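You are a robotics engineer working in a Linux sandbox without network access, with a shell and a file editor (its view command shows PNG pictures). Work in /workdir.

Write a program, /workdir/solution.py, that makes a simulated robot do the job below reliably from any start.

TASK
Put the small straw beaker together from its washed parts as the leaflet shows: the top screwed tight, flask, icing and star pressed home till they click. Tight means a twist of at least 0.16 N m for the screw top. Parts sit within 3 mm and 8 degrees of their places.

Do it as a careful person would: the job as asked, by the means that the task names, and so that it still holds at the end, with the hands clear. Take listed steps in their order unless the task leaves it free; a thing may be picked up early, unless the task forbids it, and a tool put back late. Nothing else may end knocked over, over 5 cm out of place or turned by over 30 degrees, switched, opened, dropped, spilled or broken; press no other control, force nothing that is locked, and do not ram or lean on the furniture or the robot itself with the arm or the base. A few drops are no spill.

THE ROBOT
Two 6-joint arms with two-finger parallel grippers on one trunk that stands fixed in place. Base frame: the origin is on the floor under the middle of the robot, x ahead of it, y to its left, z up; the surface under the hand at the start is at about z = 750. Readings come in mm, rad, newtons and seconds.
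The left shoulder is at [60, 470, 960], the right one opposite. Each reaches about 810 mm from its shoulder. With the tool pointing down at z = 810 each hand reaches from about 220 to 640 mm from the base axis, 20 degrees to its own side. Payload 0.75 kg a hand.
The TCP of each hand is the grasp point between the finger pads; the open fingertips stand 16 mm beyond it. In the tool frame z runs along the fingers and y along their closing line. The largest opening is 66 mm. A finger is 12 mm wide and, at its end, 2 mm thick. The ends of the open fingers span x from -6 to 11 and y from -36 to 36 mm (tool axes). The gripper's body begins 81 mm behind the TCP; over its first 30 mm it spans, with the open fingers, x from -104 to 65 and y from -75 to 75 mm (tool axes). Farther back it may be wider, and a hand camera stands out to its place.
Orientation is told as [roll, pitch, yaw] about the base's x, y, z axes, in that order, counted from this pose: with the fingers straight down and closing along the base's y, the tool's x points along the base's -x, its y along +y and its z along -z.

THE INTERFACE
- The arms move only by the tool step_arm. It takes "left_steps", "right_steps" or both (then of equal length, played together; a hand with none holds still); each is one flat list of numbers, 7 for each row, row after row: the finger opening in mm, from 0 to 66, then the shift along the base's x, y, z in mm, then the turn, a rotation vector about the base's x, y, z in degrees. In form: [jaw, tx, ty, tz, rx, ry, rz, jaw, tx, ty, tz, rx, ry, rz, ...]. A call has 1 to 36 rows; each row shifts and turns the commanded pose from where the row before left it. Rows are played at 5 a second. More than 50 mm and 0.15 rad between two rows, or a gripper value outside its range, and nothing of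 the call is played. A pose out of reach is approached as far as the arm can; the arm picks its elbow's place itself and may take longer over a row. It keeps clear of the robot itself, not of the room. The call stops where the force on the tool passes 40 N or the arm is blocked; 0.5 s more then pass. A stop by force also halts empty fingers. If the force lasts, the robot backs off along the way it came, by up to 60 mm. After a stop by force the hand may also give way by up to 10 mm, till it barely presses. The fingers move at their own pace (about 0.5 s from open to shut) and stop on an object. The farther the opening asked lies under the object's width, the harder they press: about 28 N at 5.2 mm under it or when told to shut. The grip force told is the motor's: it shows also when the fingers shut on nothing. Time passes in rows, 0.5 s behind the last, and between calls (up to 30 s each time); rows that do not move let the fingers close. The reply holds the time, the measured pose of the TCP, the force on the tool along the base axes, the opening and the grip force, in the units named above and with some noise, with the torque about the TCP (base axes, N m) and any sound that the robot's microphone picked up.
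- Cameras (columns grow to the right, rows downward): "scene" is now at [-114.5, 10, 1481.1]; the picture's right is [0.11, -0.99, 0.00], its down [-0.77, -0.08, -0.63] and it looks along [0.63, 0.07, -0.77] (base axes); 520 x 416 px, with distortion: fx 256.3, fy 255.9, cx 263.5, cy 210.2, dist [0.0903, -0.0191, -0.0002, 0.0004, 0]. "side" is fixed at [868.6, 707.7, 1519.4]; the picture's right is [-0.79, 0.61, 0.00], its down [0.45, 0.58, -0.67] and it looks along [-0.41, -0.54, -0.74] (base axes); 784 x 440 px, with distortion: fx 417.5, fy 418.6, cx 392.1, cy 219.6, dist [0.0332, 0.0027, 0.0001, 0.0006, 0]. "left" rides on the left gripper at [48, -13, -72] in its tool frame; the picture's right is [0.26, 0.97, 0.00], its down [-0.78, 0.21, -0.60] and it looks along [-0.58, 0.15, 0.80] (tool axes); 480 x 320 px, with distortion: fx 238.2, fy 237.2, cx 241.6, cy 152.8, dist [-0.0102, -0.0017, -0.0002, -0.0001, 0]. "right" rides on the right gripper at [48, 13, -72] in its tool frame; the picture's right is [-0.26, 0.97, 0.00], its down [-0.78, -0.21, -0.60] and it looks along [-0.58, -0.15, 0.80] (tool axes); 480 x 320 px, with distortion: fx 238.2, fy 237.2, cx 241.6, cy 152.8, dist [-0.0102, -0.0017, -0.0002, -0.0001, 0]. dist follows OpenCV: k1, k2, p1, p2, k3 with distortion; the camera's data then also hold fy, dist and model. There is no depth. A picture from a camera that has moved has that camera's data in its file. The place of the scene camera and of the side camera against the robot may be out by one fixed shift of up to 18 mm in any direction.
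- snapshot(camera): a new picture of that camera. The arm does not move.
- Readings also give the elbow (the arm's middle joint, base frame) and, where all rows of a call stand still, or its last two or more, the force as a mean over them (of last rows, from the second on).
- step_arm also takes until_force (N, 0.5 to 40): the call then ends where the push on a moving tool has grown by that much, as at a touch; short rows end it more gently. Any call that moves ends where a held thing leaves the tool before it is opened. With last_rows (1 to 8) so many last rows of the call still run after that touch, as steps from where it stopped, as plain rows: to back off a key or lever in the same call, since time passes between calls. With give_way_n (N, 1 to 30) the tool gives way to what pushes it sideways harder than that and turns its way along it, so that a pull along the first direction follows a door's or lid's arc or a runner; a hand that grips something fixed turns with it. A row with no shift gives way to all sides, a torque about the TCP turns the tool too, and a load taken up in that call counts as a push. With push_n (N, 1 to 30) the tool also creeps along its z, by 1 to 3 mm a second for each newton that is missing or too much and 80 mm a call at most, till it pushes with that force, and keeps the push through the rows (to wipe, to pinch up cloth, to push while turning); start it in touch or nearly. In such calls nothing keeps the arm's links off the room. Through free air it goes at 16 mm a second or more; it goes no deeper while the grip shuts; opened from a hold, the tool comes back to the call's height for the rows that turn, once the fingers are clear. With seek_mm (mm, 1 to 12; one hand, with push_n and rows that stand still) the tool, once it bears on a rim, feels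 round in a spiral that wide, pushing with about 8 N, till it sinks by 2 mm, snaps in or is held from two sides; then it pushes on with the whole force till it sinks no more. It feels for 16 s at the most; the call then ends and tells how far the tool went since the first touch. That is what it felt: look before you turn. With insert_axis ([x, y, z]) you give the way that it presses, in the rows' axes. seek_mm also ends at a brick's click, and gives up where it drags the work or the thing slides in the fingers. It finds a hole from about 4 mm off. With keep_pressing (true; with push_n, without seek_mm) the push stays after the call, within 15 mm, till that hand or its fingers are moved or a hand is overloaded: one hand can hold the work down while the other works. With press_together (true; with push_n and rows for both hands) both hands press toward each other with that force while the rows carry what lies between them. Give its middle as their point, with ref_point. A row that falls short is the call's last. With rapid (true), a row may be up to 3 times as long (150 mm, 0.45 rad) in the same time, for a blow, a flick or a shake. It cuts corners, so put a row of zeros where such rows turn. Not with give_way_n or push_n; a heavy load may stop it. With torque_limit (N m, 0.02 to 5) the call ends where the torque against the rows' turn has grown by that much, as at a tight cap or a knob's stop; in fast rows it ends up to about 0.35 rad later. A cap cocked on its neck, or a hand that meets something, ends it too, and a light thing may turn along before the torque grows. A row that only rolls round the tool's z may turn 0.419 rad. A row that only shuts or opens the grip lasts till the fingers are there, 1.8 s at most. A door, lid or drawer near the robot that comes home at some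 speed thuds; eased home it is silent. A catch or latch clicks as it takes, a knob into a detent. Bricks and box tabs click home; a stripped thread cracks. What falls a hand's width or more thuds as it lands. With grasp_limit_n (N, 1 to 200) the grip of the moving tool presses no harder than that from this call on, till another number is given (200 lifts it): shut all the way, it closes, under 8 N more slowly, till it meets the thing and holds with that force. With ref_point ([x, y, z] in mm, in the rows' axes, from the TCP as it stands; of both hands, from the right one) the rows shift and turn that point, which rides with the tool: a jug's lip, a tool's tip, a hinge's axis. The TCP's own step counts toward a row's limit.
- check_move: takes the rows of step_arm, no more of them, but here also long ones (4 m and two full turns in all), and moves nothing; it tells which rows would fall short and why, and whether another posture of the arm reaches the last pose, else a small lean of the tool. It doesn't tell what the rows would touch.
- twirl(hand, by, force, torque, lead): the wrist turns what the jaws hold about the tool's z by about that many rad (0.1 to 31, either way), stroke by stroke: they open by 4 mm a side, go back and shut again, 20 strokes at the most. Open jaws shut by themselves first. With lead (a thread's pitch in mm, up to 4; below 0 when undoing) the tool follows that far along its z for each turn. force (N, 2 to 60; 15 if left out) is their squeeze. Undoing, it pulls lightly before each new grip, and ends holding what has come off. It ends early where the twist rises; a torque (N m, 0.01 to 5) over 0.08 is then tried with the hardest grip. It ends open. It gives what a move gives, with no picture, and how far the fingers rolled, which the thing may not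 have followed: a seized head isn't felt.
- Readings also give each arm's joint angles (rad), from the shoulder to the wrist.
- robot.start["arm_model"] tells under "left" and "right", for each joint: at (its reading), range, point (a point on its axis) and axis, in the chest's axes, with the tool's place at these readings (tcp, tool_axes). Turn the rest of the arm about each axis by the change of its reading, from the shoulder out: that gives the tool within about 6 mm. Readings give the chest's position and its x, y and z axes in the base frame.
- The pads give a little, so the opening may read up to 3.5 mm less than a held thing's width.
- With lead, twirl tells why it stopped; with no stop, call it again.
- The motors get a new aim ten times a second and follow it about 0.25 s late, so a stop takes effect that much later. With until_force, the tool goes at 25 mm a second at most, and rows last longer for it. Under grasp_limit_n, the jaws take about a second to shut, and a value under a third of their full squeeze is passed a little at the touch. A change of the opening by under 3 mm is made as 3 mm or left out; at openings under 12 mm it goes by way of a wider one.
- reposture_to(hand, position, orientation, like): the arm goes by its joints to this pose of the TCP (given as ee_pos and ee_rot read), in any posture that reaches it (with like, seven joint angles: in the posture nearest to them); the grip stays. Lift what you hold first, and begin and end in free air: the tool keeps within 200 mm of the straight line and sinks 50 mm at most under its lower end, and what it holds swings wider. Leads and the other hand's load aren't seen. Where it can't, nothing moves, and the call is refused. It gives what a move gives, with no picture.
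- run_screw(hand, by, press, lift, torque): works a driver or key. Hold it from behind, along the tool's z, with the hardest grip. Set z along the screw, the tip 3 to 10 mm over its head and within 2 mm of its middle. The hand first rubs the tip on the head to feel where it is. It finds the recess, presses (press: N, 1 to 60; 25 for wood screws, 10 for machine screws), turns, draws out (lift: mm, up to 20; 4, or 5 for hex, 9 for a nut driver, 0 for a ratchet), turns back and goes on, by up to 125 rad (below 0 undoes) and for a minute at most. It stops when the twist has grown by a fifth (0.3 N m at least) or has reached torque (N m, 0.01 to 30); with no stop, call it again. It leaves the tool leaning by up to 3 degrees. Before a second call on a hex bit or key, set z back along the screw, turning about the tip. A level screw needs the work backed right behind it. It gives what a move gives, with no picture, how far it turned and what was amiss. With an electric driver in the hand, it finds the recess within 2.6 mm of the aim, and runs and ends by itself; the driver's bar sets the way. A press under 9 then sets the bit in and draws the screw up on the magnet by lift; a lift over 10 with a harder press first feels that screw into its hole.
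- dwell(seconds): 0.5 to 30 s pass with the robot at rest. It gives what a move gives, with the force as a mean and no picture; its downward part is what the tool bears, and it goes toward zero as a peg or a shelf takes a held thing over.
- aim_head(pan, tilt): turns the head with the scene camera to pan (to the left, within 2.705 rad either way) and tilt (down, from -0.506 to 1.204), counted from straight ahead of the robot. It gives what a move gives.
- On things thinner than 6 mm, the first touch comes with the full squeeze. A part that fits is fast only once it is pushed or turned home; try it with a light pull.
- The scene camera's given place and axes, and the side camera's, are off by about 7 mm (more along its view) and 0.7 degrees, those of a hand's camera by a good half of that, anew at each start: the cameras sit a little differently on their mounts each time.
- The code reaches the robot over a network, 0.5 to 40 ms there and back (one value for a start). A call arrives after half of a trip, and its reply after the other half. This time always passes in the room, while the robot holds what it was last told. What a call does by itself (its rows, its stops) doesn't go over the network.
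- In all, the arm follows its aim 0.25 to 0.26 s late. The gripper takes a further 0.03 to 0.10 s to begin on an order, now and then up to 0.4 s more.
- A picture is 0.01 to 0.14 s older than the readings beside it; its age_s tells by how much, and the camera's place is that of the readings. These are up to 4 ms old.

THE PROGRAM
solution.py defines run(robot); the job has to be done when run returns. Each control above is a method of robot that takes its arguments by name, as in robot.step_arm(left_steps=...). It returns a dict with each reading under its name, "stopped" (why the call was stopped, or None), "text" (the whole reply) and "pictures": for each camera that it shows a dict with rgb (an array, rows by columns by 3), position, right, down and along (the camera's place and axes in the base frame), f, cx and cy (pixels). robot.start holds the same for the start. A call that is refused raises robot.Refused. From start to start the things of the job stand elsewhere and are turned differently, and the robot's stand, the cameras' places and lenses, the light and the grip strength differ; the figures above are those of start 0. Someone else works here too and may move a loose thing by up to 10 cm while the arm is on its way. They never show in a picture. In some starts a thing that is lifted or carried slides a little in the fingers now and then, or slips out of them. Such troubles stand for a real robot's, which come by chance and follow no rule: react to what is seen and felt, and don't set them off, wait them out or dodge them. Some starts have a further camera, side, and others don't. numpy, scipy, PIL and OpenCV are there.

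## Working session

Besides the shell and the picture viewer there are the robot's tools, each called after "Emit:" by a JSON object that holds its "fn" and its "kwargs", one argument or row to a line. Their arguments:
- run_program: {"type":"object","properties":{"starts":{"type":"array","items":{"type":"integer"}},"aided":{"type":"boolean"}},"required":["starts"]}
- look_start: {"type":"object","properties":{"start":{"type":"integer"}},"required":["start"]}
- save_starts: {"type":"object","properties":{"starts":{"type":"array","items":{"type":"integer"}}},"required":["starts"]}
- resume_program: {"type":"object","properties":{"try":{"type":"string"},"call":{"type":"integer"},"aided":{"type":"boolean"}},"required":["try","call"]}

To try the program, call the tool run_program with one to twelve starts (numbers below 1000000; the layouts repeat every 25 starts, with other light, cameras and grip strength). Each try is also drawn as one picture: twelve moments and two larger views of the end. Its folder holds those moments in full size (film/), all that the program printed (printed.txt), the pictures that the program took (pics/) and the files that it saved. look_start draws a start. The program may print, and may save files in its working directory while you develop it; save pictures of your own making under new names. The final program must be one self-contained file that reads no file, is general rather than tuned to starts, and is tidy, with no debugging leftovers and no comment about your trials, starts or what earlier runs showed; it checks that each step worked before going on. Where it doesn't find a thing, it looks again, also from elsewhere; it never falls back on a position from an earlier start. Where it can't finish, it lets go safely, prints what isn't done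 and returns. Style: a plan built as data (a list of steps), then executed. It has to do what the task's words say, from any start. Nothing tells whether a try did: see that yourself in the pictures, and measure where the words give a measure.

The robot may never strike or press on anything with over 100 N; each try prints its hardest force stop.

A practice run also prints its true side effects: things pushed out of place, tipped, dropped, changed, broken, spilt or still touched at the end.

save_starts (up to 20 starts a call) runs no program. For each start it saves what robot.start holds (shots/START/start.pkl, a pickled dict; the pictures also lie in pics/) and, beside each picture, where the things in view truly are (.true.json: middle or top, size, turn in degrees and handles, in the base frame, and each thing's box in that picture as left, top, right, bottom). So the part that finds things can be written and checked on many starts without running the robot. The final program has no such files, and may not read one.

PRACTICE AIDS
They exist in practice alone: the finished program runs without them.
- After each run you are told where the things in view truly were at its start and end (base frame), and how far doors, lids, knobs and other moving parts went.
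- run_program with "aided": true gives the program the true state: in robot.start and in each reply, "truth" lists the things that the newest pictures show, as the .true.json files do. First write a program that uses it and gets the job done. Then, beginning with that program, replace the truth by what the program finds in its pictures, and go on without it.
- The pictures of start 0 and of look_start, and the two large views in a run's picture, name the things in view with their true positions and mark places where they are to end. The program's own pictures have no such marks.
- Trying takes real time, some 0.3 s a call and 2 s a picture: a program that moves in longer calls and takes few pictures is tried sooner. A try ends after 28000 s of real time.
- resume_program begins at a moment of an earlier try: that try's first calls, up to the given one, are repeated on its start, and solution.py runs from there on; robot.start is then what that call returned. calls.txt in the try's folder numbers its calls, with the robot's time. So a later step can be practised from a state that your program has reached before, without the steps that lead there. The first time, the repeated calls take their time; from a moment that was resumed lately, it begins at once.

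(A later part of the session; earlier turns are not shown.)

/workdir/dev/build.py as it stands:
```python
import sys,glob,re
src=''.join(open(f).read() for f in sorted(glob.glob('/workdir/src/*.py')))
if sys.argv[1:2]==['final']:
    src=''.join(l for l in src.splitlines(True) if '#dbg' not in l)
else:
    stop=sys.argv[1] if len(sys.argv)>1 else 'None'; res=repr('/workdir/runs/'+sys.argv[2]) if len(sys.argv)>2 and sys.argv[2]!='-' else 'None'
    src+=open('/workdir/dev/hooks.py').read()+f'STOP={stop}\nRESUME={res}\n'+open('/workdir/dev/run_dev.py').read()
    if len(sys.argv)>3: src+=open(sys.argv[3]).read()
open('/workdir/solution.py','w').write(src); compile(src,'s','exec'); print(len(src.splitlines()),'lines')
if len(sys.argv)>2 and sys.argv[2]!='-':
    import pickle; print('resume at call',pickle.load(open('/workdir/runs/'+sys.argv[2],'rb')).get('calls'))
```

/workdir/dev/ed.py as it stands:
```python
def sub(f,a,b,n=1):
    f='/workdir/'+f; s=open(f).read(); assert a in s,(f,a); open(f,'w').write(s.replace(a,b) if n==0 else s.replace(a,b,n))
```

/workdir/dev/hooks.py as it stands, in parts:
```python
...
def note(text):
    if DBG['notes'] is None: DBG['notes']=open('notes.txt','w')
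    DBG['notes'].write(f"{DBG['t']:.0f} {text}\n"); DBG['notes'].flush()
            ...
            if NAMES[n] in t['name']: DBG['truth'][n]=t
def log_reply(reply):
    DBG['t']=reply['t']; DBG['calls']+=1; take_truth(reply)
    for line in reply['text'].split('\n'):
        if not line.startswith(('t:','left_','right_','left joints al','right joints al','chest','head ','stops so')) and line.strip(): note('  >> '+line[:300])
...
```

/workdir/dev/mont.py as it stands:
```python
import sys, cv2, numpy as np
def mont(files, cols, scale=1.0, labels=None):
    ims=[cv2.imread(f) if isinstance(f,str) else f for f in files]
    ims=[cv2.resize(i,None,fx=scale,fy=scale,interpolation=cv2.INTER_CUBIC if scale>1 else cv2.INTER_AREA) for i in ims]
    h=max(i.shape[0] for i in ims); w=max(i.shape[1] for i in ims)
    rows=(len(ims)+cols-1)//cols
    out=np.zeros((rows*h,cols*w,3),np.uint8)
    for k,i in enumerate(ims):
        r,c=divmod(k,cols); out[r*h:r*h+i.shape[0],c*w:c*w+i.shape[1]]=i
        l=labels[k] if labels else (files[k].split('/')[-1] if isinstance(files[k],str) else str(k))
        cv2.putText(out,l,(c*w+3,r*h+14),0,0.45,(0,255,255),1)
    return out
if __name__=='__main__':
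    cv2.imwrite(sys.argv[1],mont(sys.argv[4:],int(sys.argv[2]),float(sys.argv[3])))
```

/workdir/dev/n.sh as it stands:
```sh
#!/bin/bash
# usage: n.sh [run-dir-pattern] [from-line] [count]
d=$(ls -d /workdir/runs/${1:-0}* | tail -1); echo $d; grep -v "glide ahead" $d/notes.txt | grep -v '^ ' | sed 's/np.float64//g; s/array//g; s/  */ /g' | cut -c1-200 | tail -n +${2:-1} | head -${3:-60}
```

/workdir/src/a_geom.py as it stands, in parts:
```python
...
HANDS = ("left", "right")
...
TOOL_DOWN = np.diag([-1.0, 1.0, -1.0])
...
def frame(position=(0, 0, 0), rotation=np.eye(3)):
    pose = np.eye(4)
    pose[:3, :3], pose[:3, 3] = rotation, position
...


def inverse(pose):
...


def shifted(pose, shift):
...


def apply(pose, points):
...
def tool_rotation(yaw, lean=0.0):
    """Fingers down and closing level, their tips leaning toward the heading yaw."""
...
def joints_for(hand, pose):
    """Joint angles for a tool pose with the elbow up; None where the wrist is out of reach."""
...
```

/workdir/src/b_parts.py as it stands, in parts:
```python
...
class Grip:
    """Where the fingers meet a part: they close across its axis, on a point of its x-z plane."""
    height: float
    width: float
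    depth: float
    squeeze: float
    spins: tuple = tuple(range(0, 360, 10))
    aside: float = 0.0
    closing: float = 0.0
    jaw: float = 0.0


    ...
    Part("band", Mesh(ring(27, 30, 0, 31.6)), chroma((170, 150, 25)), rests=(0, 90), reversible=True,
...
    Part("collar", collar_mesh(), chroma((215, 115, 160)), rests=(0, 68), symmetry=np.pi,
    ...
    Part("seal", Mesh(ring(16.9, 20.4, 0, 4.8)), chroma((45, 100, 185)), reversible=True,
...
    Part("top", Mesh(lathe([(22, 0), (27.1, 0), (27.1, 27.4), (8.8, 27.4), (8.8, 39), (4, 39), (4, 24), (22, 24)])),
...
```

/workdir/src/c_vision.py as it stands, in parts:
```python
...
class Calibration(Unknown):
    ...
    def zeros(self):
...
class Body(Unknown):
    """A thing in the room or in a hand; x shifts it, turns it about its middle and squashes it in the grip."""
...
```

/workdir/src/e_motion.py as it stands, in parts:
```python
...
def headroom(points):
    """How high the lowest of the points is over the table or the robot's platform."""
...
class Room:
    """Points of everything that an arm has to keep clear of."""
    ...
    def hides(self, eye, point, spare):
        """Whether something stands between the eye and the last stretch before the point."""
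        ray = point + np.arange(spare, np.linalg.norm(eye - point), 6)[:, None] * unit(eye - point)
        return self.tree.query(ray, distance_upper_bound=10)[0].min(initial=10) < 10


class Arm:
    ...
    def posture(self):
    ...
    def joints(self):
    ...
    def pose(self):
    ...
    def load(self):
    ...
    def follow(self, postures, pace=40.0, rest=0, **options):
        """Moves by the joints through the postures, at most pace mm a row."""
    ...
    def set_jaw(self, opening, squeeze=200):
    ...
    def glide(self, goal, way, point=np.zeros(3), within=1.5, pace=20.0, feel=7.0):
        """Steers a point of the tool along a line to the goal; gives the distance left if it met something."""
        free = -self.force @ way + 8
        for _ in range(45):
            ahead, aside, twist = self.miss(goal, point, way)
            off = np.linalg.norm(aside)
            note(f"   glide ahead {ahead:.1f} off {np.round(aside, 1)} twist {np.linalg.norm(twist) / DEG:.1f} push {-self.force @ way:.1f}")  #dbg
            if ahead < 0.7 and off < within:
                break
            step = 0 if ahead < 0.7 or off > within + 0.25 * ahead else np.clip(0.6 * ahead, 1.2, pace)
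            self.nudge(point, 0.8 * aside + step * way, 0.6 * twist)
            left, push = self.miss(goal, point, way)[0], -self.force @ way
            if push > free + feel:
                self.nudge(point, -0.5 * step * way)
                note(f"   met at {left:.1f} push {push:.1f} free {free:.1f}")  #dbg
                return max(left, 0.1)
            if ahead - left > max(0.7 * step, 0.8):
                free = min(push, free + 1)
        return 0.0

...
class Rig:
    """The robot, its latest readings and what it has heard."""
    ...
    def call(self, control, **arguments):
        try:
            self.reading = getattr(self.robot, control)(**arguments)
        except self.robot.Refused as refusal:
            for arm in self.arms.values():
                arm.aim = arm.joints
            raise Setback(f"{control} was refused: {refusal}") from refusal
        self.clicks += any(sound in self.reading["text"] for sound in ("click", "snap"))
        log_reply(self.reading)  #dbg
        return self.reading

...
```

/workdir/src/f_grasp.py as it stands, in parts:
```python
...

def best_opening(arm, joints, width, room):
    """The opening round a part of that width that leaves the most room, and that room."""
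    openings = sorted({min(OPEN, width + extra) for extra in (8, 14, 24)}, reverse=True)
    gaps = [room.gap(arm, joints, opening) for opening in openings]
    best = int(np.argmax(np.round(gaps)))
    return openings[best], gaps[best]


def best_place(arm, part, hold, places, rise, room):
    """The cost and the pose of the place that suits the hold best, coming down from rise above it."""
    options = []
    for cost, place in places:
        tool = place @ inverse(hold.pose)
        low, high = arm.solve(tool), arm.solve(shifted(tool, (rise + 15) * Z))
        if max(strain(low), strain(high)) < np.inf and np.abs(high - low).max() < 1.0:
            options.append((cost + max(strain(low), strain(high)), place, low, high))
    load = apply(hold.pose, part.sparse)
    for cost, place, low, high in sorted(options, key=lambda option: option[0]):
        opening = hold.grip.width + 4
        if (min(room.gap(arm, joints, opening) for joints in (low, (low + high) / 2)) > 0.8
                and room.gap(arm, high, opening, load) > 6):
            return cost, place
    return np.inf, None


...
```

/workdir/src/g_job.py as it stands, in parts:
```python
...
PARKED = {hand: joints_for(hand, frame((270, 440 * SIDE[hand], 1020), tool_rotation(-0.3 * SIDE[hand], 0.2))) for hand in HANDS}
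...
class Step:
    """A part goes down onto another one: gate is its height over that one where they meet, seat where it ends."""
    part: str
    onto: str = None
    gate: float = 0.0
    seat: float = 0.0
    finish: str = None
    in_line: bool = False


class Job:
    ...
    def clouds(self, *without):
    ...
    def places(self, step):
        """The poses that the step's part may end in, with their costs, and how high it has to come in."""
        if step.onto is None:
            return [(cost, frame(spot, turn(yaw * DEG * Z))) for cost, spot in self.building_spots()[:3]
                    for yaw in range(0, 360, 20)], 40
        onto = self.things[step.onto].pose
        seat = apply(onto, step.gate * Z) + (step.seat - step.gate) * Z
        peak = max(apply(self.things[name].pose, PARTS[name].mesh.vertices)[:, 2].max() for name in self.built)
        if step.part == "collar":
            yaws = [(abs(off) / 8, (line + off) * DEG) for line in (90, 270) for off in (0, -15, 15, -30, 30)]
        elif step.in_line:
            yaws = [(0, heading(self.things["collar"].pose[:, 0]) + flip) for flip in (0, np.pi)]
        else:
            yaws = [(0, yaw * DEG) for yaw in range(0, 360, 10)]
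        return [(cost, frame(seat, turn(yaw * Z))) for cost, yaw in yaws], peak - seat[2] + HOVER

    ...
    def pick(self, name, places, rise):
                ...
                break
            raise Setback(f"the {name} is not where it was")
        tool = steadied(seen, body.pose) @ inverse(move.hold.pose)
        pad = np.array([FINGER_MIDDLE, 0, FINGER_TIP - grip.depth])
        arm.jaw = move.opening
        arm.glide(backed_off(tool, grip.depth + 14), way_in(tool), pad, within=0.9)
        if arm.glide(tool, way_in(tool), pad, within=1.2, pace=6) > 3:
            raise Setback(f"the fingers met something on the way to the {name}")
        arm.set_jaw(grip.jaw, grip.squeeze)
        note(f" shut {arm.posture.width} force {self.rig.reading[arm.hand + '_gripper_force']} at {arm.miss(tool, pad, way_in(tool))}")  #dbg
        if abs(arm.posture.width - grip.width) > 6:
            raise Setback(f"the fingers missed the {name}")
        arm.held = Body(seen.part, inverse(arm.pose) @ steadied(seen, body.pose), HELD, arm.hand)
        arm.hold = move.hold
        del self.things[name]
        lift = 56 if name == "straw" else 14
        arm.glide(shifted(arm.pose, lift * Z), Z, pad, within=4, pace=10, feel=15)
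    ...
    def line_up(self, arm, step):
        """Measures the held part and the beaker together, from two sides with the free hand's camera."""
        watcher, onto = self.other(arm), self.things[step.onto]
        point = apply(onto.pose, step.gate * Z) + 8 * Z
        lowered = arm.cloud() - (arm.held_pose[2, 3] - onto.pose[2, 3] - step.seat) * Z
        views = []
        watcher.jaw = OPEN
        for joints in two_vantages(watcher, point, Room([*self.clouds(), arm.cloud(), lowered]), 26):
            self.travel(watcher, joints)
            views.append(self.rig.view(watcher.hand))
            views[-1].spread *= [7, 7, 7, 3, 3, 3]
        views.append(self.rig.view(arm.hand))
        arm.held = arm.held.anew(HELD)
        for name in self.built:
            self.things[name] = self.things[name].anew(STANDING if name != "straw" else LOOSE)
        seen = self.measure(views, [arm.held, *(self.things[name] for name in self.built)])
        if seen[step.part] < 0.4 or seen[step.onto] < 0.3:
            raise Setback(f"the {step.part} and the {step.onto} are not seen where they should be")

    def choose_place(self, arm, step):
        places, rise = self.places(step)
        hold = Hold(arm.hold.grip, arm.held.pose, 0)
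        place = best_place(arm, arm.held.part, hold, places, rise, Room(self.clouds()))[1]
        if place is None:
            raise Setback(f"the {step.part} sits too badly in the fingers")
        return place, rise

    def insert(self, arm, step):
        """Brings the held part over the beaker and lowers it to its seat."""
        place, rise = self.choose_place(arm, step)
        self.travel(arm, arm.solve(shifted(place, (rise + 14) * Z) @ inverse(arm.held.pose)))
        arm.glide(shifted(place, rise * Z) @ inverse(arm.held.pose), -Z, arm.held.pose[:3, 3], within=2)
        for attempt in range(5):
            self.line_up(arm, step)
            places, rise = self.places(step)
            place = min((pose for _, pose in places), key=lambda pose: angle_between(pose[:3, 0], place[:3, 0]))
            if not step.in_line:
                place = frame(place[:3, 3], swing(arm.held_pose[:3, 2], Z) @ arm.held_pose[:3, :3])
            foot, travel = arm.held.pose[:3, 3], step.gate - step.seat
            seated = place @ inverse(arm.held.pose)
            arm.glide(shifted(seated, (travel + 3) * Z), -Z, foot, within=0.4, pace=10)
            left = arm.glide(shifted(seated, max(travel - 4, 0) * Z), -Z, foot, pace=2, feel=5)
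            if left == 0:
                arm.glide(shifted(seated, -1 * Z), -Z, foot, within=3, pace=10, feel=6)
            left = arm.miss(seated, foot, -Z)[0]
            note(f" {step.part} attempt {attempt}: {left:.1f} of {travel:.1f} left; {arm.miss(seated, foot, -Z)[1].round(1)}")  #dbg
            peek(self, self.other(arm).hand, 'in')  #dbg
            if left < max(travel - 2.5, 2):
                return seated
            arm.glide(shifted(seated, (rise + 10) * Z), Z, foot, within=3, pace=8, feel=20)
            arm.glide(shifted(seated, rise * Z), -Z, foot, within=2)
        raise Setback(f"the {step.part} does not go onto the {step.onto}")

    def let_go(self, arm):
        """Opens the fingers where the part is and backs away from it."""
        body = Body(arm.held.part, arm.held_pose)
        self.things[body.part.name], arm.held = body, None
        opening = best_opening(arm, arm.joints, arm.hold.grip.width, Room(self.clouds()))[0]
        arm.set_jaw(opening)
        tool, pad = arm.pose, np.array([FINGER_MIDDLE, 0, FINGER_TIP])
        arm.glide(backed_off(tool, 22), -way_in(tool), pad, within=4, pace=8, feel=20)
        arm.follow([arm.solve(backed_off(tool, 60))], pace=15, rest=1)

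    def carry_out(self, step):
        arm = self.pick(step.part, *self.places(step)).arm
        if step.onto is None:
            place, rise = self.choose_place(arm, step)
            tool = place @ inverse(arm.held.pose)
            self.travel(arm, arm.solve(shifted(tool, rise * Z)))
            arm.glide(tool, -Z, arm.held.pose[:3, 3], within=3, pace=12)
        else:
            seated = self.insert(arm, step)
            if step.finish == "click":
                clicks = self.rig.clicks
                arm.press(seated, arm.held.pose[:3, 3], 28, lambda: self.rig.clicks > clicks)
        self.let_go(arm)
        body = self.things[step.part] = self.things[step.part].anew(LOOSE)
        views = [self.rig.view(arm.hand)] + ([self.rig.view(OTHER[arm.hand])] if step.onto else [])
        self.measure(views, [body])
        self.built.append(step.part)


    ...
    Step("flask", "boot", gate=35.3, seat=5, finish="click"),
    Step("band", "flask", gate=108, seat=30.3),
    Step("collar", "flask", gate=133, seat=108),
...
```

Emit:
{"fn": "resume_program", "kwargs": {
  "try": "013_start0",
  "call": 125,
  "aided": true
}}

```text
start 0: the program ran to its end; ended at 266 s after 141 calls; force stops 0; side effects: sip band is still touched; picture: runs/015_start0/film.png
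truly, at the start (base frame, mm): striped boot middle [393.0, 200.0, 767.0], turned -32.0 degrees; grip band middle [623.0, 553.0, 766.0], turned 165.0 degrees; handle collar middle [380.0, -79.0, 782.0], turned 105.0 degrees; fruit sieve middle [532.0, 298.0, 801.0], turned 67.0 degrees; seal ring middle [523.0, -30.0, 774.0], turned -95.0 degrees; straw middle [592.0, -226.0, 828.0], turned -95.0 degrees; carrying loop middle [515.0, -123.0, 774.0], turned -95.0 degrees; small flask middle [431.0, 482.0, 776.0], turned -87.0 degrees; screw top middle [542.0, 65.0, 770.0], turned 173.0 degrees; icing dome middle [528.0, 497.0, 759.0], turned -134.0 degrees; small star cap middle [374.0, -298.0, 757.0], turned 24.0 degrees; drying board middle [555.0, -128.0, 791.0], turned -95.0 degrees
truly, at the end (base frame, mm): striped boot middle [301.0, 51.0, 767.0], turned -40.0 degrees; grip band middle [639.0, 555.0, 798.0], turned 165.0 degrees; handle collar middle [380.0, -79.0, 782.0], turned 105.0 degrees; fruit sieve middle [532.0, 298.0, 801.0], turned 67.0 degrees; seal ring middle [523.0, -30.0, 774.0], turned -95.0 degrees; straw middle [592.0, -226.0, 828.0], turned -95.0 degrees; carrying loop middle [515.0, -123.0, 774.0], turned -95.0 degrees; small flask middle [301.0, 51.0, 822.0], turned -171.0 degrees; screw top middle [542.0, 65.0, 770.0], turned 173.0 degrees; icing dome middle [528.0, 497.0, 759.0], turned -134.0 degrees; small star cap middle [374.0, -298.0, 757.0], turned 24.0 degrees; drying board middle [555.0, -128.0, 791.0], turned -95.0 degrees; leaflet middle [774.0, 226.0, 883.0], turned -92.0 degrees
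```

```bash
cd /workdir; dev/n.sh | grep -v "truth flask\| m0"; rm -f view/a.png; python dev/mont.py view/a.png 3 0.45 $(ls runs/015_start0/m0*.jpg | grep -v _band)
```

```text
/workdir/runs/015_start0
173 shut55 w 55.3 F 0.6 truth {'name': 'grip band', 'centre': [623.0, 553.0, 766.0], 'size': [60.0, 60.0, 32.0], 'yaw': 165.0, 'tilt': 0, 'foot_top_z': [750.0, 782.0]}
176 up55 w 55.1 F 0.6 truth {'name': 'grip band', 'centre': [626.0, 555.0, 770.0], 'size': [60.0, 60.0, 32.0], 'yaw': 166.0, 'tilt': 1, 'foot_top_z': [753.0, 787.0]}
201 shut51 w 49.5 F 1.7 truth {'name': 'grip band', 'centre': [628.0, 554.0, 766.0], 'size': [60.0, 60.0, 32.0], 'yaw': 166.0, 'tilt': 0, 'foot_top_z': [750.0, 782.0]}
205 up51 w 49.7 F 1.4 truth {'name': 'grip band', 'centre': [632.0, 555.0, 767.0], 'size': [60.0, 60.0, 32.0], 'yaw': 166.0, 'tilt': 0, 'foot_top_z': [750.0, 783.0]}
228 shut46 w 45.7 F 0.6 truth {'name': 'grip band', 'centre': [633.0, 553.0, 766.0], 'size': [60.0, 60.0, 32.0], 'yaw': 166.0, 'tilt': 0, 'foot_top_z': [750.0, 782.0]}
232 up46 w 46.3 F 1.7 truth {'name': 'grip band', 'centre': [636.0, 554.0, 766.0], 'size': [60.0, 60.0, 32.0], 'yaw': 166.0, 'tilt': 0, 'foot_top_z': [750.0, 782.0]}
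260 wall w 2.5 F 9.3 truth {'name': 'grip band', 'centre': [636.0, 555.0, 766.0], 'size': [60.0, 60.0, 32.0], 'yaw': 166.0, 'tilt': 0, 'foot_top_z': [750.0, 782.0]}
265 wallup w 2.5 F 9.3 truth {'name': 'grip band', 'centre': [638.0, 555.0, 796.0], 'size': [60.0, 60.0, 32.0], 'yaw': 166.0, 'tilt': 2, 'foot_top_z': [779.0, 813.0]}
266 wallhard w 2.2 F 28.1 truth {'name': 'grip band', 'centre': [639.0, 555.0, 798.0], 'size': [60.0, 60.0, 32.0], 'yaw': 165.0, 'tilt': 2, 'foot_top_z': [780.0, 815.0]}
```

View /workdir/view/a.png

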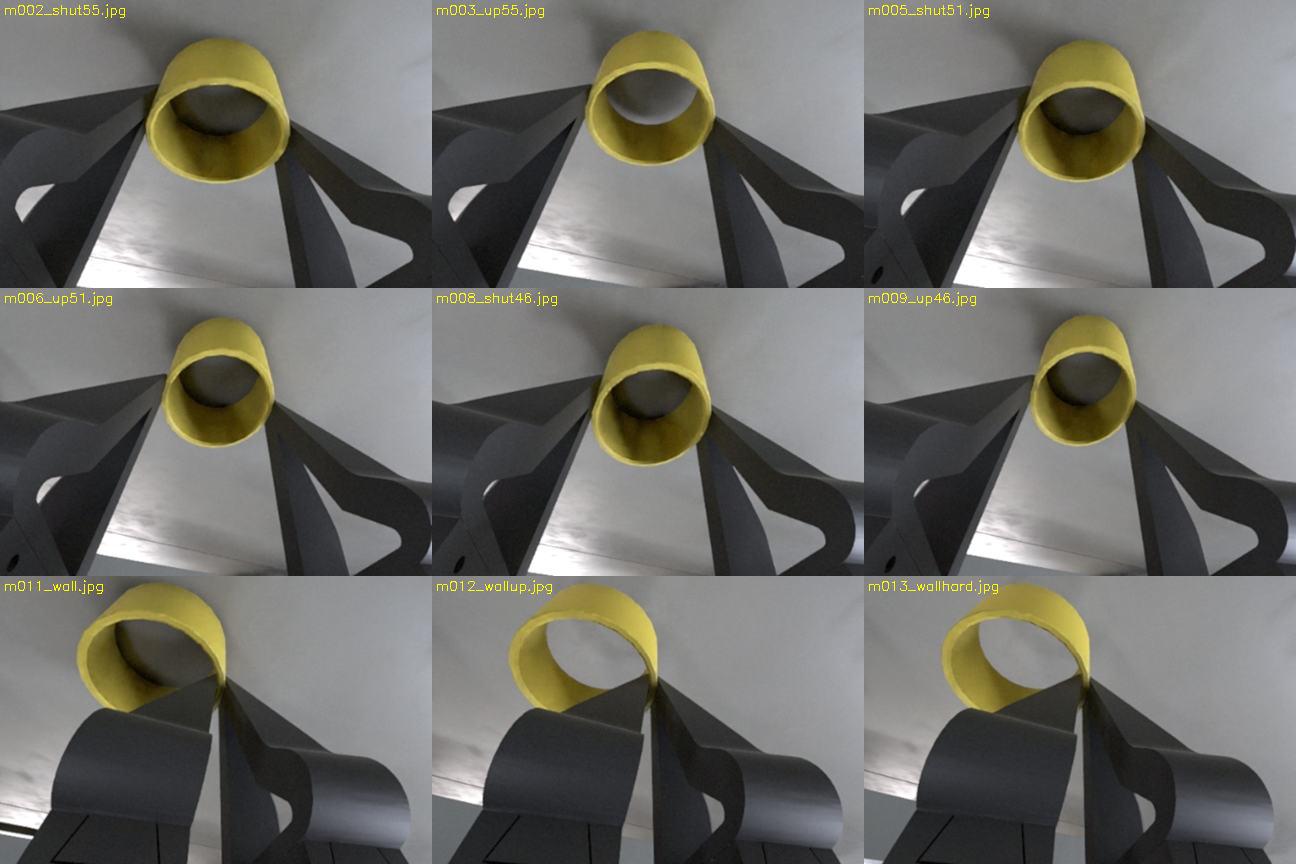

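```bash
cd /workdir; cat > dev/e1.py <<'E'
from ed import sub
sub('src/b_parts.py','grips=[Grip(23, 60, 6, 20, jaw=57.5)], soft=True),','grips=[Grip(29, 3, 3, 20, closing=28.5)]),')
sub('src/g_job.py','    in_line: bool = False\n','    in_line: bool = False\n    slides: float = 0.0\n')
sub('src/g_job.py','seat=30.3),','seat=30.3, slides=70),')
sub('src/g_job.py','seat = apply(onto, step.gate * Z) + (step.seat - step.gate) * Z','seat = apply(onto, step.gate * Z) + (step.seat + step.slides - step.gate) * Z')
sub('src/g_job.py','onto.pose[2, 3] - step.seat) * Z','onto.pose[2, 3] - step.seat - step.slides) * Z')
sub('src/g_job.py','''step.gate - step.seat
            seated = place @ inverse(arm.held.pose)
''','''step.gate - step.seat - step.slides
            seated = place @ inverse(arm.held.pose)
''')
sub('src/g_job.py','''        body = Body(arm.held.part, arm.held_pose)
''','''        body = Body(arm.held.part, shifted(arm.held_pose, -slides * Z))
''')
sub('src/g_job.py','def let_go(self, arm):','def let_go(self, arm, slides=0.0):')
sub('src/g_job.py','        self.let_go(arm)\n','        self.let_go(arm, step.slides)\n')
sub('src/g_job.py','''        opening = best_opening(arm, arm.joints, arm.hold.grip.width, Room(self.clouds()))[0]
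''','''        opening = best_opening(arm, arm.joints, arm.hold.grip.width, Room(self.clouds()), (5, 8, 14, 24))[0]
''')
sub('src/f_grasp.py','def best_opening(arm, joints, width, room):','def best_opening(arm, joints, width, room, extras=(8, 14, 24)):')
sub('src/f_grasp.py','for extra in (8, 14, 24)}','for extra in extras}')
sub('src/f_grasp.py','        opening = hold.grip.width + 4\n','        opening = hold.grip.width + (0 if hold.grip.closing else 4)\n')
sub('src/e_motion.py','np.clip(0.6 * ahead, 1.2, pace)','np.clip(0.6 * (ahead - 2), 0.9, pace)')
sub('src/e_motion.py','''        return self.tree.query(ray, distance_upper_bound=10)[0].min(initial=10) < 10''','''        return self.tree.query(ray, distance_upper_bound=10)[0].min(initial=10) < 10 or headroom(ray) < 25''')
E
python dev/e1.py; python dev/build.py 6 013_start0/state_band.pkl
```

```text
1385 lines
resume at call 125
```

Emit:
{"fn": "resume_program", "kwargs": {
  "try": "013_start0",
  "call": 125,
  "aided": true
}}

```text
start 0: the program ran to its end; ended at 181 s after 28 calls; force stops 0; side effects: sip band is still touched; picture: runs/016_start0/film.png
truly, at the start (base frame, mm): striped boot middle [393.0, 200.0, 767.0], turned -32.0 degrees; grip band middle [623.0, 553.0, 766.0], turned 165.0 degrees; handle collar middle [380.0, -79.0, 782.0], turned 105.0 degrees; fruit sieve middle [532.0, 298.0, 801.0], turned 67.0 degrees; seal ring middle [523.0, -30.0, 774.0], turned -95.0 degrees; straw middle [592.0, -226.0, 828.0], turned -95.0 degrees; carrying loop middle [515.0, -123.0, 774.0], turned -95.0 degrees; small flask middle [431.0, 482.0, 776.0], turned -87.0 degrees; screw top middle [542.0, 65.0, 770.0], turned 173.0 degrees; icing dome middle [528.0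, 497.0, 759.0], turned -134.0 degrees; small star cap middle [374.0, -298.0, 757.0], turned 24.0 degrees; drying board middle [555.0, -128.0, 791.0], turned -95.0 degrees
truly, at the end (base frame, mm): striped boot middle [301.0, 51.0, 767.0], turned -40.0 degrees; grip band middle [622.0, 556.0, 805.0], turned 166.0 degrees; handle collar middle [380.0, -79.0, 782.0], turned 105.0 degrees; fruit sieve middle [532.0, 298.0, 801.0], turned 67.0 degrees; seal ring middle [523.0, -30.0, 774.0], turned -95.0 degrees; straw middle [592.0, -226.0, 828.0], turned -95.0 degrees; carrying loop middle [515.0, -123.0, 774.0], turned -95.0 degrees; small flask middle [301.0, 51.0, 822.0], turned -171.0 degrees; screw top middle [542.0, 65.0, 770.0], turned 173.0 degrees; icing dome middle [528.0, 497.0, 759.0], turned -134.0 degrees; small star cap middle [374.0, -298.0, 757.0], turned 24.0 degrees; drying board middle [555.0, -128.0, 791.0], turned -95.0 degrees; leaflet middle [774.0, 226.0, 883.0], turned -92.0 degrees
^^^^
  File "solution.py", line 1267, in carry_out
    seated = self.insert(arm, step)
  File "solution.py", line 1225, in insert
    place, rise = self.choose_place(arm, step)
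                  ~~~~~~~~~~~~~~~~~^^^^^^^^^^^
  File "solution.py", line 1220, in choose_place
    raise Setback(f"the {step.part} sits too badly in the fingers")
<run_path>.Setback: the band sits too badly in the fingers
```

```bash
cd /workdir; dev/n.sh
```

```text
/workdir/runs/016_start0
0 == band call 125 cpu 0
0 pick band left cost 0.9 open 27 tool z [ 0.14 0.1 -0.98] q [-10. 46. 71. -5. 53. 28.]
160 m001 0.97 band at [621.7 554.9 751.4] tilt 0.5 d [-0.4 -0.2 1. ] [-0.2 -0.4 0.3] sq 0.00 true-est [ 1.4 -2. -1.2] tilt 0
175 shut 2.9 force 17.0 at ((-0.5141556488593665), ([ 0.25659456, -1.33657644, -0.05923651]), ([ 0., -0., -0.]))
181 m002 0.98 band at [620. 558.3 791.4] tilt 0.6 d [-1.1 2. -0.5] [-0.3 -0.5 -1.1] sq 0.00 true-est [ 2.2 -2.2 -2.2] tilt 0
181 Traceback (most recent call last):
<run_path>.Setback: the band sits too badly in the fingers
```

```bash
cd /workdir; cat > dev/e1.py <<'E'
from ed import sub
sub('src/f_grasp.py','def best_place(arm, part, hold, places, rise, room):','def best_place(arm, part, hold, places, rise, room, margin=0.8):')
sub('src/f_grasp.py','(low + high) / 2)) > 0.8','(low + high) / 2)) > margin')
sub('src/g_job.py','places, rise, Room(self.clouds()))[1]','places, rise, Room(self.clouds()), -2)[1]')
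E
python dev/e1.py; python dev/build.py 6 013_start0/state_band.pkl
```

```text
1385 lines
resume at call 125
```

Emit:
{"fn": "resume_program", "kwargs": {
  "try": "013_start0",
  "call": 125,
  "aided": true
}}

```text
start 0: the program ran to its end; ended at 451 s after 310 calls; force stops 0; side effects: sip seal is still touched; picture: runs/017_start0/film.png
truly, at the start (base frame, mm): striped boot middle [393.0, 200.0, 767.0], turned -32.0 degrees; grip band middle [623.0, 553.0, 766.0], turned 165.0 degrees; handle collar middle [380.0, -79.0, 782.0], turned 105.0 degrees; fruit sieve middle [532.0, 298.0, 801.0], turned 67.0 degrees; seal ring middle [523.0, -30.0, 774.0], turned -95.0 degrees; straw middle [592.0, -226.0, 828.0], turned -95.0 degrees; carrying loop middle [515.0, -123.0, 774.0], turned -95.0 degrees; small flask middle [431.0, 482.0, 776.0], turned -87.0 degrees; screw top middle [542.0, 65.0, 770.0], turned 173.0 degrees; icing dome middle [528.0, 497.0, 759.0], turned -134.0 degrees; small star cap middle [374.0, -298.0, 757.0], turned 24.0 degrees; drying board middle [555.0, -128.0, 791.0], turned -95.0 degrees
truly, at the end (base frame, mm): striped boot middle [302.0, 50.0, 767.0], turned -40.0 degrees; grip band middle [301.0, 51.0, 801.0], turned 74.0 degrees; handle collar middle [302.0, 50.0, 837.0], turned 91.0 degrees; fruit sieve middle [302.0, 50.0, 845.0], turned 30.0 degrees; seal ring middle [522.0, -33.0, 775.0], turned -100.0 degrees; straw middle [592.0, -228.0, 828.0], turned -94.0 degrees; carrying loop middle [514.0, -126.0, 774.0], turned -94.0 degrees; small flask middle [302.0, 50.0, 822.0], turned -170.0 degrees; screw top middle [542.0, 65.0, 770.0], turned 173.0 degrees; icing dome middle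 [528.0, 497.0, 759.0], turned -134.0 degrees; small star cap middle [374.0, -298.0, 757.0], turned 24.0 degrees; drying board middle [554.0, -130.0, 791.0], turned -94.0 degrees; leaflet middle [774.0, 226.0, 883.0], turned -92.0 degrees
 np.dot(levers, push) / JOINT_STIFFNESS], pace=10)
    ~~~~~~~~~~~^^^^^^^^^^^^^^^^^^^^^^^^^^^^^^^^^^^^^^^^^^^^^^^^^^^^^^^^^^^^^^^^^^
  File "solution.py", line 810, in follow
    raise Setback(f"the {self.hand} arm was stopped: {reply['stopped']}")
<run_path>.Setback: the right arm was stopped: stopped in row 1 (right hand): the held thing left the tool; the commanded pose is now the measured one
```

```bash
cd /workdir; dev/n.sh 0 6
```

```text
/workdir/runs/017_start0
209 m005 0.93 band at [298.2 52.9 903.9] tilt 0.1 d [0.1 0.1 0. ] [-0.3 -0. -0.9] sq 0.00 true-est [ 2.8 -0.9 1.3] tilt 0
209 m005 0.75 boot at [299.8 52. 748.4] tilt 0.2 d [-0.1 -0.8 0. ] [-0.1 -0.1 1. ] sq 0.00 true-est [ 1.3 -1. 1. ] tilt 0
209 m005 0.82 flask at [299.7 52. 754.6] tilt 0.3 d [-0.2 -0.1 -0.5] [ 0. -0.1 -0.9] sq -0.00 true-est [ 1.6 -1. 0.9] tilt 0
228 band attempt 0: -0.5 of 7.7 left; [-0.8 0. 0. ]
228 truth band [302.0, 51.0, 872.0] 0° [856.0, 888.0]; flask [301.0, 51.0, 822.0] 0° [755.0, 889.0]
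235 m008 0.35 band at [298.3 52.8 784.2] tilt 0.6 d [-1.5 0.6 -0.2] [ 0.9 0.2 -0.4] sq 0.00 true-est [ 2.7 -1.6 1. ] tilt 0
235 == collar call 205 cpu 4
235 pick collar right cost 1.3 open 66.0 tool z [ 0.05 0.17 -0.98] q [ 51. 35. 86. 2. 49. -25.]
244 m009 0.85 collar at [378.6 -78.8 809.6] tilt 0.5 d [ 0.2 -0.6 0.6] [-0.1 -0.3 0.2] sq -0.00 true-est [ 1.2 -0.1 -1.4] tilt 0
258 shut 54.7 force 13.5 at ((-0.8621673101440316), ([ 0.40779899, -0.06699833, 0.00737491]), ([-0., 0., 0.]))
265 m010 0.86 collar at [378.8 -77.6 853.4] tilt 0.3 d [-1.4 0.6 -0.7] [-0.6 -0.6 -0.5] sq 0.00 true-est [ 2.1 -0.5 -2.1] tilt 1
277 m013 0.90 collar at [298.1 51.4 904.8] tilt 0.6 d [-0.1 -0. 0.2] [-0. -0.2 -0.1] sq -0.00 true-est [ 3.1 -0.4 -1.5] tilt 1
277 m013 0.82 boot at [299. 50.5 748.6] tilt 0.2 d [-0.7 -1.6 0.2] [ 0.2 0. -0.9] sq 0.00 true-est [ 2. -0.5 0.8] tilt 0
277 m013 0.73 flask at [299.2 51.4 754.6] tilt 0.3 d [-0.4 -0.8 -0. ] [ 0.2 0.1 -0.6] sq 0.00 true-est [ 2. -1.2 0.9] tilt 0
277 m013 0.46 band at [298.4 52. 784.2] tilt 0.7 d [ 0.1 -0.8 0. ] [ 0.1 -0. 0.5] sq -0.00 true-est [ 2.7 -0.8 1. ] tilt 0
321 met at 2.9 push 8.2 free 1.6
321 collar attempt 0: 1.9 of 25.0 left; [-0.3 -0.7 0. ]
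321 truth band [301.0, 51.0, 801.0] 0° [785.0, 817.0]; collar [302.0, 51.0, 837.0] 0° [803.0, 870.0]
328 m016 0.70 collar at [299.4 50.8 864.7] tilt 0.5 d [ 0.5 -0.9 0.2] [-0.4 -0.4 0.3] sq 0.00 true-est [ 2.4 0.1 -1.4] tilt 0
328 == sieve call 313 cpu 8
328 pick sieve left cost 0.7 open 65 tool z [ 0.17 -0.06 -0.98] q [20. 29. 88. 1. 51. -2.]
334 m017 0.90 sieve at [530.7 300.3 750.1] tilt 0.3 d [ 0.8 0.5 -0.1] [ 0.2 0.1 -1. ] sq 0.00 true-est [ 1.5 -2.1 0.4] tilt 0
351 shut 40.1 force 10.9 at ((0.10738400080417108), ([-1.68277018, 0.80398133, -0.21860784]), ([ 0., -0., -0.]))
357 m018 0.85 sieve at [532.2 299. 792.1] tilt 0.3 d [ 0.6 -0.3 -0.7] [ 0.5 -0.3 1. ] sq -0.00 true-est [ 2.1 -2.2 -0.6] tilt 0
388 m021 0.83 sieve at [297.9 51.6 900.5] tilt 0.3 d [-0.1 0. -0.3] [-0.3 -0.2 -1.4] sq 0.00 true-est [ 3.4 -0.7 2. ] tilt 0
388 m021 0.65 boot at [298.9 52. 748.5] tilt 0.1 d [-0.1 1.5 -0.1] [0. 0.1 0.1] sq 0.00 true-est [ 3.1 -0.9 0.8] tilt 0
388 m021 0.80 flask at [299.4 51.9 754.7] tilt 0.3 d [0. 0.7 0.1] [-0.2 -0.1 0.6] sq -0.00 true-est [ 3. -0.8 0.8] tilt 0
388 m021 0.30 band at [298.1 53.1 784. ] tilt 0.7 d [-0.3 1.2 -0.2] [-0. -0. -0.1] sq -0.00 true-est [ 3. -1.9 1.2] tilt 0
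388 m021 0.64 collar at [299.1 51.7 864.3] tilt 0.7 d [-0.2 0.8 -0.4] [-0.2 -0.2 -0.1] sq 0.00 true-est [ 2.6 -0.7 -1. ] tilt 0
413 met at 3.5 push 8.8 free 1.1
413 sieve attempt 0: 2.1 of 95.8 left; [-0.7 1.5 0. ]
413 truth collar [302.0, 50.0, 837.0] 0° [803.0, 871.0]; sieve [302.0, 49.0, 847.0] 1° [796.0, 898.0]
422 m024 0.53 sieve at [298.6 51.5 792.9] tilt 0.3 d [-0.4 0.6 -1.1] [0.8 0.4 3.5] sq -0.00 true-est [ 3.2 -1.4 1.6] tilt 0
422 == seal call 409 cpu 13
422 pick seal right cost 2.1 open 65 tool z [ 0.42 0.28 -0.87] q [ 47. 52. 66. -15. 33. 23.]
432 m025 0.95 seal at [522.6 -28.8 772.2] tilt 0.5 d [ 0.4 -0.2 0.4] [ 0.3 -0.4 0.4] sq -0.00 true-est [ 0.5 -1.1 -0.6] tilt 0
448 shut 40.1 force 4.5 at ((0.18596434289817407), ([-0.46339218, 0.43683808, -0.05356439]), ([-0.00726866, 0.00781562, -0.00233731]))
451 >> stopped in row 1 (right hand): the held thing left the tool; the commanded pose is now the measured one
451 Traceback (most recent call last):
<run_path>.Setback: the right arm was stopped: stopped in row 1 (right hand): the held thing left the tool; the commanded pose is now the measured one
```

```bash
cd /workdir; awk '$1>=277 && $1<=321' runs/017_start0/notes.txt | grep glide | awk '{printf "%s:%s(%s,%s) ", $1,$4,$6$7,$8}' | sed 's/\[//g' | head -c 1700; echo; awk '$1>=432' runs/017_start0/notes.txt | grep glide | tail -19 | cut -c1-90; rm -f view/a.png; python dev/mont.py view/a.png 3 0.5 runs/017_start0/m025*.jpg runs/017_start0/m021_[01]*.jpg
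```

```text
277:14.2(0.7,-0.5) 279:9.3(-0.5-0.9,0.) 279:3.3(-0.0.7,0.) 280:3.2(0.0.7,0.) 281:3.3(0.10.7,0.) 281:3.4(0.0.3,0.) 282:3.3(-0.30.,0.) 283:3.5(0.2,-1.1) 284:2.3(0.3,-1.) 284:-0.9(0.90.2,0.) 285:-0.9(1.0.2,0.) 286:-0.8(1.10.3,0.) 286:-0.8(1.10.7,0.) 287:-0.6(1.21.2,0.) 288:2.3(0.6,-0.3) 289:2.5(0.5,-0.4) 289:2.9(-0.3-1.4,0.) 290:3.0(-0.6-1.2,0.) 291:2.6(-1.0.1,0.) 292:2.5(-1.3-0.3,0.) 292:2.4(-0.91.,0.) 293:2.4(-0.91.,0.) 294:2.4(-0.61.9,0.) 294:2.9(-0.51.1,0.) 295:3.3(-0.30.5,0.) 296:2.5(-0.4-0.6,0.) 297:2.6(0.1,-1.6) 297:2.6(0.1,-1.9) 298:-0.9(0.6,-1.1) 299:-3.1(0.9,-0.1) 300:-3.1(0.9,-0.1) 300:-3.2(0.9,-0.) 301:-3.2(0.90.2,0.) 302:-3.1(0.90.2,0.) 302:-3.2(0.40.9,0.) 303:-3.0(0.41.,0.) 304:-2.0(0.10.5,0.) 304:-1.7(0.0.5,0.) 305:1.8(-0.6-0.5,0.) 306:1.9(-0.7-1.8,0.) 307:1.0(-0.8-1.7,0.) 307:-2.1(-0.5-0.4,0.) 308:-3.9(-0.20.1,0.) 308:3.1(-0.20.1,0.) 309:3.0(-0.20.2,0.) 310:2.4(0.10.4,0.) 310:1.2(0.20.3,0.) 311:0.8(0.20.6,0.) 312:0.8(0.20.6,0.) 312:0.7(0.20.6,0.) 312:22.7(0.20.6,0.) 313:18.0(-0.5-1.,0.) 314:9.9(-0.3-0.3,0.) 315:5.5(0.7,-0.2) 315:3.7(0.5,-0.2) 316:3.7(0.2,-0.4) 317:3.7(-0.2-0.6,0.) 318:3.2(-0.5-1.3,0.) 318:3.1(-0.1-0.1,0.) 319:3.1(-0.1-0.1,0.) 320:3.0(-0.1-0.2,0.) 
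438    glide ahead 1.7 off [-1.  -0.7 -0.5] twist 0.0 push 1.2
439    glide ahead 0.6 off [-0.8 -0.8 -0.4] twist 0.0 push 2.6
440    glide ahead 0.8 off [-1.  -1.6 -0.6] twist 0.7 push 0.2
440    glide ahead 0.1 off [0.4 0.7 0.3] twist 0.0 push 1.5
440    glide ahead 16.1 off [0.4 0.7 0.3] twist 0.0 push 1.5
441    glide ahead 9.8 off [2.5 2.1 1.2] twist 0.6 push 2.1
442    glide ahead 4.5 off [ 1.9 -0.2  0.5] twist 0.0 push 2.8
442    glide ahead 3.7 off [-0.7 -0.6 -0.4] twist 0.0 push 2.9
443    glide ahead 3.7 off [-1.2 -0.8 -0.5] twist 0.0 push 1.0
444    glide ahead 3.7 off [-2.1 -1.5 -1. ] twist 0.0 push 0.1
444    glide ahead 1.6 off [-0.8 -0.  -0.3] twist 0.0 push -0.5
445    glide ahead 1.3 off [-0.8  0.1 -0.2] twist 0.0 push -0.1
446    glide ahead 0.4 off [-0.4  0.8  0. ] twist 0.0 push -0.6
448    glide ahead 14.0 off [0. 0. 0.] twist 0.0 push -1.3
448    glide ahead 14.0 off [1.3 1.  0. ] twist 0.5 push 0.6
449    glide ahead 13.7 off [2.6 1.9 0. ] twist 1.1 push 2.7
450    glide ahead 10.4 off [2.4 1.7 0. ] twist 0.8 push 2.0
    arm.glide(shifted(arm.pose, lift * Z), Z, pad, within=4, pace=10, feel=15)
  File "solution.py", line 843, in glide
```

View /workdir/view/a.png

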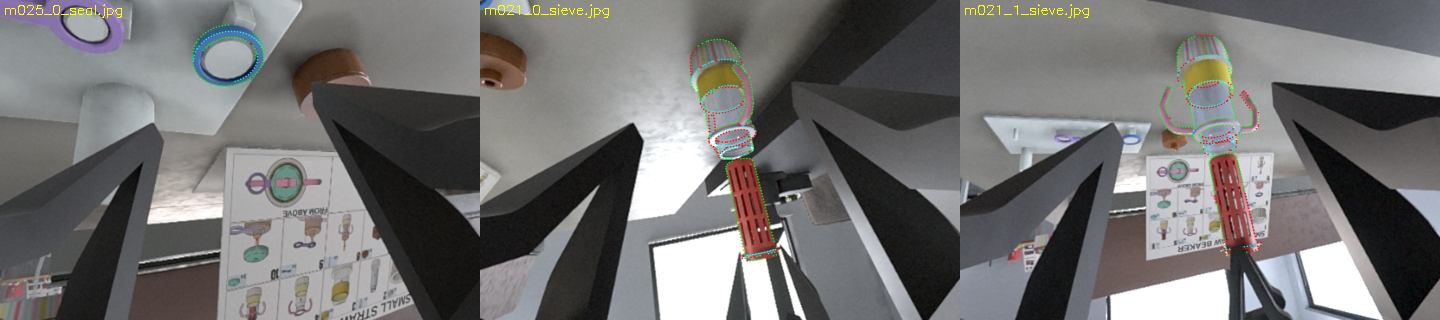

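```bash
cd /workdir; cat > dev/e1.py <<'E'
from ed import sub
sub('src/b_parts.py','grips=[Grip(2.4, 41, 2, 20, jaw=39)], soft=True),','grips=[Grip(2.4, 41, 2, 10)], soft=True),')
sub('src/b_parts.py','    jaw: float = 0.0\n','')
sub('src/g_job.py','arm.set_jaw(grip.jaw, grip.squeeze)','arm.set_jaw(0, grip.squeeze)')
sub('src/e_motion.py','        log_reply(self.reading)  #dbg\n','        log_reply(self.reading, self, arguments)  #dbg\n')
sub('dev/hooks.py',"def log_reply(reply):\n","""def log_reply(reply,rig=None,args={}):
    for h,a in rig.arms.items():
        if h+'_steps' in args:
            with open('joints.pkl','ab') as f: pickle.dump((h,reply['t'],a.aim,a.posture.pose,a.joints,a.force,reply[h+'_wrist_torque'],len(args[h+'_steps'])//7),f)
""")
E
python dev/e1.py; cat > dev/x_fric.py <<'E'

def run(robot):
  try:
    rig=Rig(robot); rnd=np.random.default_rng(1)
    for h,P,R in (('left',(300,50,930),tool_rotation(-1,.2)),('right',(560,-330,930),tool_rotation(.3,.1))):
        arm=rig.arms[h]
        if h=='right': rig.arms['left'].follow([PARKED['left']])
        rig.call('reposture_to',hand=h,position=list(P),orientation=Rotation.from_matrix(R@TOOL_DOWN.T).as_euler('xyz').tolist())
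        q0=arm.aim=joints_for(h,frame(P,R)); d=np.zeros(6); sg=np.ones(6)
        for k in range(60):
            sg=np.where(rnd.random(6)<.12,-sg,sg); sg=np.where(abs(d)>.04,-np.sign(d),sg)
            d=d+sg*rnd.uniform(.001,.007,6)*[1,1,1,2,2,2]; arm.follow([q0+d],pace=50)
  except Exception: note(traceback.format_exc())
E
python dev/build.py 6 - dev/x_fric.py
```

```text
1400 lines
```

Emit:
{"fn": "run_program", "kwargs": {
  "starts": [0,18]
}}

```text
start 0: the program ran to its end; ended at 94 s after 123 calls; force stops 0; side effects: none; picture: runs/018_start0/film.png
truly, at the start (base frame, mm): striped boot middle [393.0, 200.0, 767.0], turned -32.0 degrees; grip band middle [623.0, 553.0, 766.0], turned 165.0 degrees; handle collar middle [380.0, -79.0, 782.0], turned 105.0 degrees; fruit sieve middle [532.0, 298.0, 801.0], turned 67.0 degrees; seal ring middle [523.0, -30.0, 774.0], turned -95.0 degrees; straw middle [592.0, -226.0, 828.0], turned -95.0 degrees; carrying loop middle [515.0, -123.0, 774.0], turned -95.0 degrees; small flask middle [431.0, 482.0, 776.0], turned -87.0 degrees; screw top middle [542.0, 65.0, 770.0], turned 173.0 degrees; icing dome middle [528.0, 497.0, 759.0], turned -134.0 degrees; small star cap middle [374.0, -298.0, 757.0], turned 24.0 degrees; drying board middle [555.0, -128.0, 791.0], turned -95.0 degrees
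truly, at the end (base frame, mm): striped boot middle [393.0, 200.0, 767.0], turned -32.0 degrees; grip band middle [623.0, 553.0, 766.0], turned 165.0 degrees; handle collar middle [380.0, -79.0, 782.0], turned 105.0 degrees; fruit sieve middle [532.0, 298.0, 801.0], turned 67.0 degrees; seal ring middle [523.0, -30.0, 774.0], turned -95.0 degrees; straw middle [592.0, -226.0, 828.0], turned -95.0 degrees; carrying loop middle [515.0, -123.0, 774.0], turned -95.0 degrees; small flask middle [431.0, 482.0, 776.0], turned -87.0 degrees; screw top middle [542.0, 65.0, 770.0], turned 173.0 degrees; icing dome middle [528.0, 497.0, 759.0], turned -134.0 degrees; small star cap middle [374.0, -298.0, 757.0], turned 24.0 degrees; drying board middle [555.0, -128.0, 791.0], turned -95.0 degrees

start 18: the program ran to its end; ended at 97 s after 123 calls; force stops 0; side effects: none; picture: runs/018_start18/film.png
truly, at the start (base frame, mm): striped boot middle [550.0, 150.0, 767.0], turned -148.0 degrees; grip band middle [574.0, 259.0, 766.0], turned -124.0 degrees; handle collar middle [692.0, -208.0, 782.0], turned 17.0 degrees; fruit sieve middle [472.0, 296.0, 801.0], turned -13.0 degrees; seal ring middle [513.0, -37.0, 774.0], turned -92.0 degrees; straw middle [591.0, -230.0, 828.0], turned -92.0 degrees; carrying loop middle [509.0, -131.0, 774.0], turned -92.0 degrees; small flask middle [357.0, 365.0, 776.0], turned -154.0 degrees; screw top middle [362.0, 213.0, 770.0], turned -85.0 degrees; icing dome middle [644.0, 398.0, 759.0], turned 39.0 degrees; small star cap middle [326.0, -119.0, 757.0], turned -37.0 degrees; drying board middle [549.0, -133.0, 791.0], turned -92.0 degrees
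truly, at the end (base frame, mm): striped boot middle [550.0, 150.0, 767.0], turned -148.0 degrees; grip band middle [574.0, 259.0, 766.0], turned -124.0 degrees; handle collar middle [692.0, -208.0, 782.0], turned 17.0 degrees; fruit sieve middle [472.0, 296.0, 801.0], turned -13.0 degrees; seal ring middle [513.0, -37.0, 774.0], turned -92.0 degrees; straw middle [591.0, -230.0, 828.0], turned -92.0 degrees; carrying loop middle [509.0, -131.0, 774.0], turned -92.0 degrees; small flask middle [357.0, 365.0, 776.0], turned -154.0 degrees; screw top middle [362.0, 213.0, 770.0], turned -85.0 degrees; icing dome middle [644.0, 398.0, 759.0], turned 39.0 degrees; small star cap middle [326.0, -119.0, 757.0], turned -37.0 degrees; drying board middle [549.0, -133.0, 791.0], turned -92.0 degrees
```

```bash
cd /workdir; cat >> dev/core.py <<'E'
def load_all(p):
    L=[]
    with open(p,'rb') as f:
        while True:
            try: L.append(pickle.load(f))
            except EOFError: return L
E
cat > dev/t2.py <<'E'
from core import *
W,H=230,170; img=np.full((4*H,6*W,3),255,np.uint8); r=0
for d in ('018_start0','018_start18'):
    L=load_all(f'runs/{d}/joints.pkl')
    for h in HANDS:
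        A=[l for l in L if l[0]==h][:60]; aim=np.array([l[2] for l in A]); q=np.array([joints_for(h,l[3]) for l in A]); qr=np.array([l[4] for l in A])
        e=(aim-q)*1000; print(d,h,'q-qr sd',((q-qr)*1000).std(0),'mean',((q-qr)*1000).mean(0)); print('   e lo',np.percentile(e,8,0),'hi',np.percentile(e,92,0))
        for j in range(6):
            x=(aim[:,j]-aim[:,j].mean())*1000; y=(q[:,j]-aim[:,j].mean())*1000; s=1.5
            P=np.c_[j*W+W/2+x*s,r*H+H/2-y*s].astype(np.int32); cv2.polylines(img,[P],False,(200,150,150),1)
            for p in P: cv2.circle(img,tuple(p),1,(0,0,0),-1)
            cv2.line(img,(j*W+W//2-70,r*H+H//2+70),(j*W+W//2+70,r*H+H//2-70),(0,0,255),1)
        r+=1
cv2.imwrite('view/a.png',img)
E
python dev/t2.py
```

```text
018_start0 left q-qr sd [0.69 0.82 1.22 1.02 1.19 1.35] mean [ 0.14 -0.45  0.75 -0.28 -0.77  0.9 ]
   e lo [ -4.53 -30.75 -19.97  -6.66  -6.33  -6.95] hi [ 5.92 -5.62 -1.94  4.92  4.76  8.87]
018_start0 right q-qr sd [0.59 0.85 1.15 0.87 1.19 0.93] mean [ 0.09 -0.34  0.41 -0.06 -0.83  0.76]
   e lo [ -5.67 -34.42 -21.    -3.57  -6.2   -8.84] hi [ 6.11 -6.42 -2.45  5.55  4.91  7.62]
018_start18 left q-qr sd [0.84 0.68 0.93 0.87 1.08 1.19] mean [ 0.07 -0.77  0.53  0.04 -1.11  0.69]
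   e lo [ -5.27 -34.14 -18.21  -5.26  -6.42  -5.89] hi [ 7.83 -6.87  2.72  3.88  4.22  9.08]
018_start18 right q-qr sd [0.67 0.71 1.11 0.96 1.11 1.19] mean [ 0.11 -0.56  0.63 -0.03 -0.94  0.83]
   e lo [ -6.05 -33.37 -20.21  -5.14  -5.58  -7.16] hi [ 6.02 -8.11  0.05  5.69  5.61  8.39]
```

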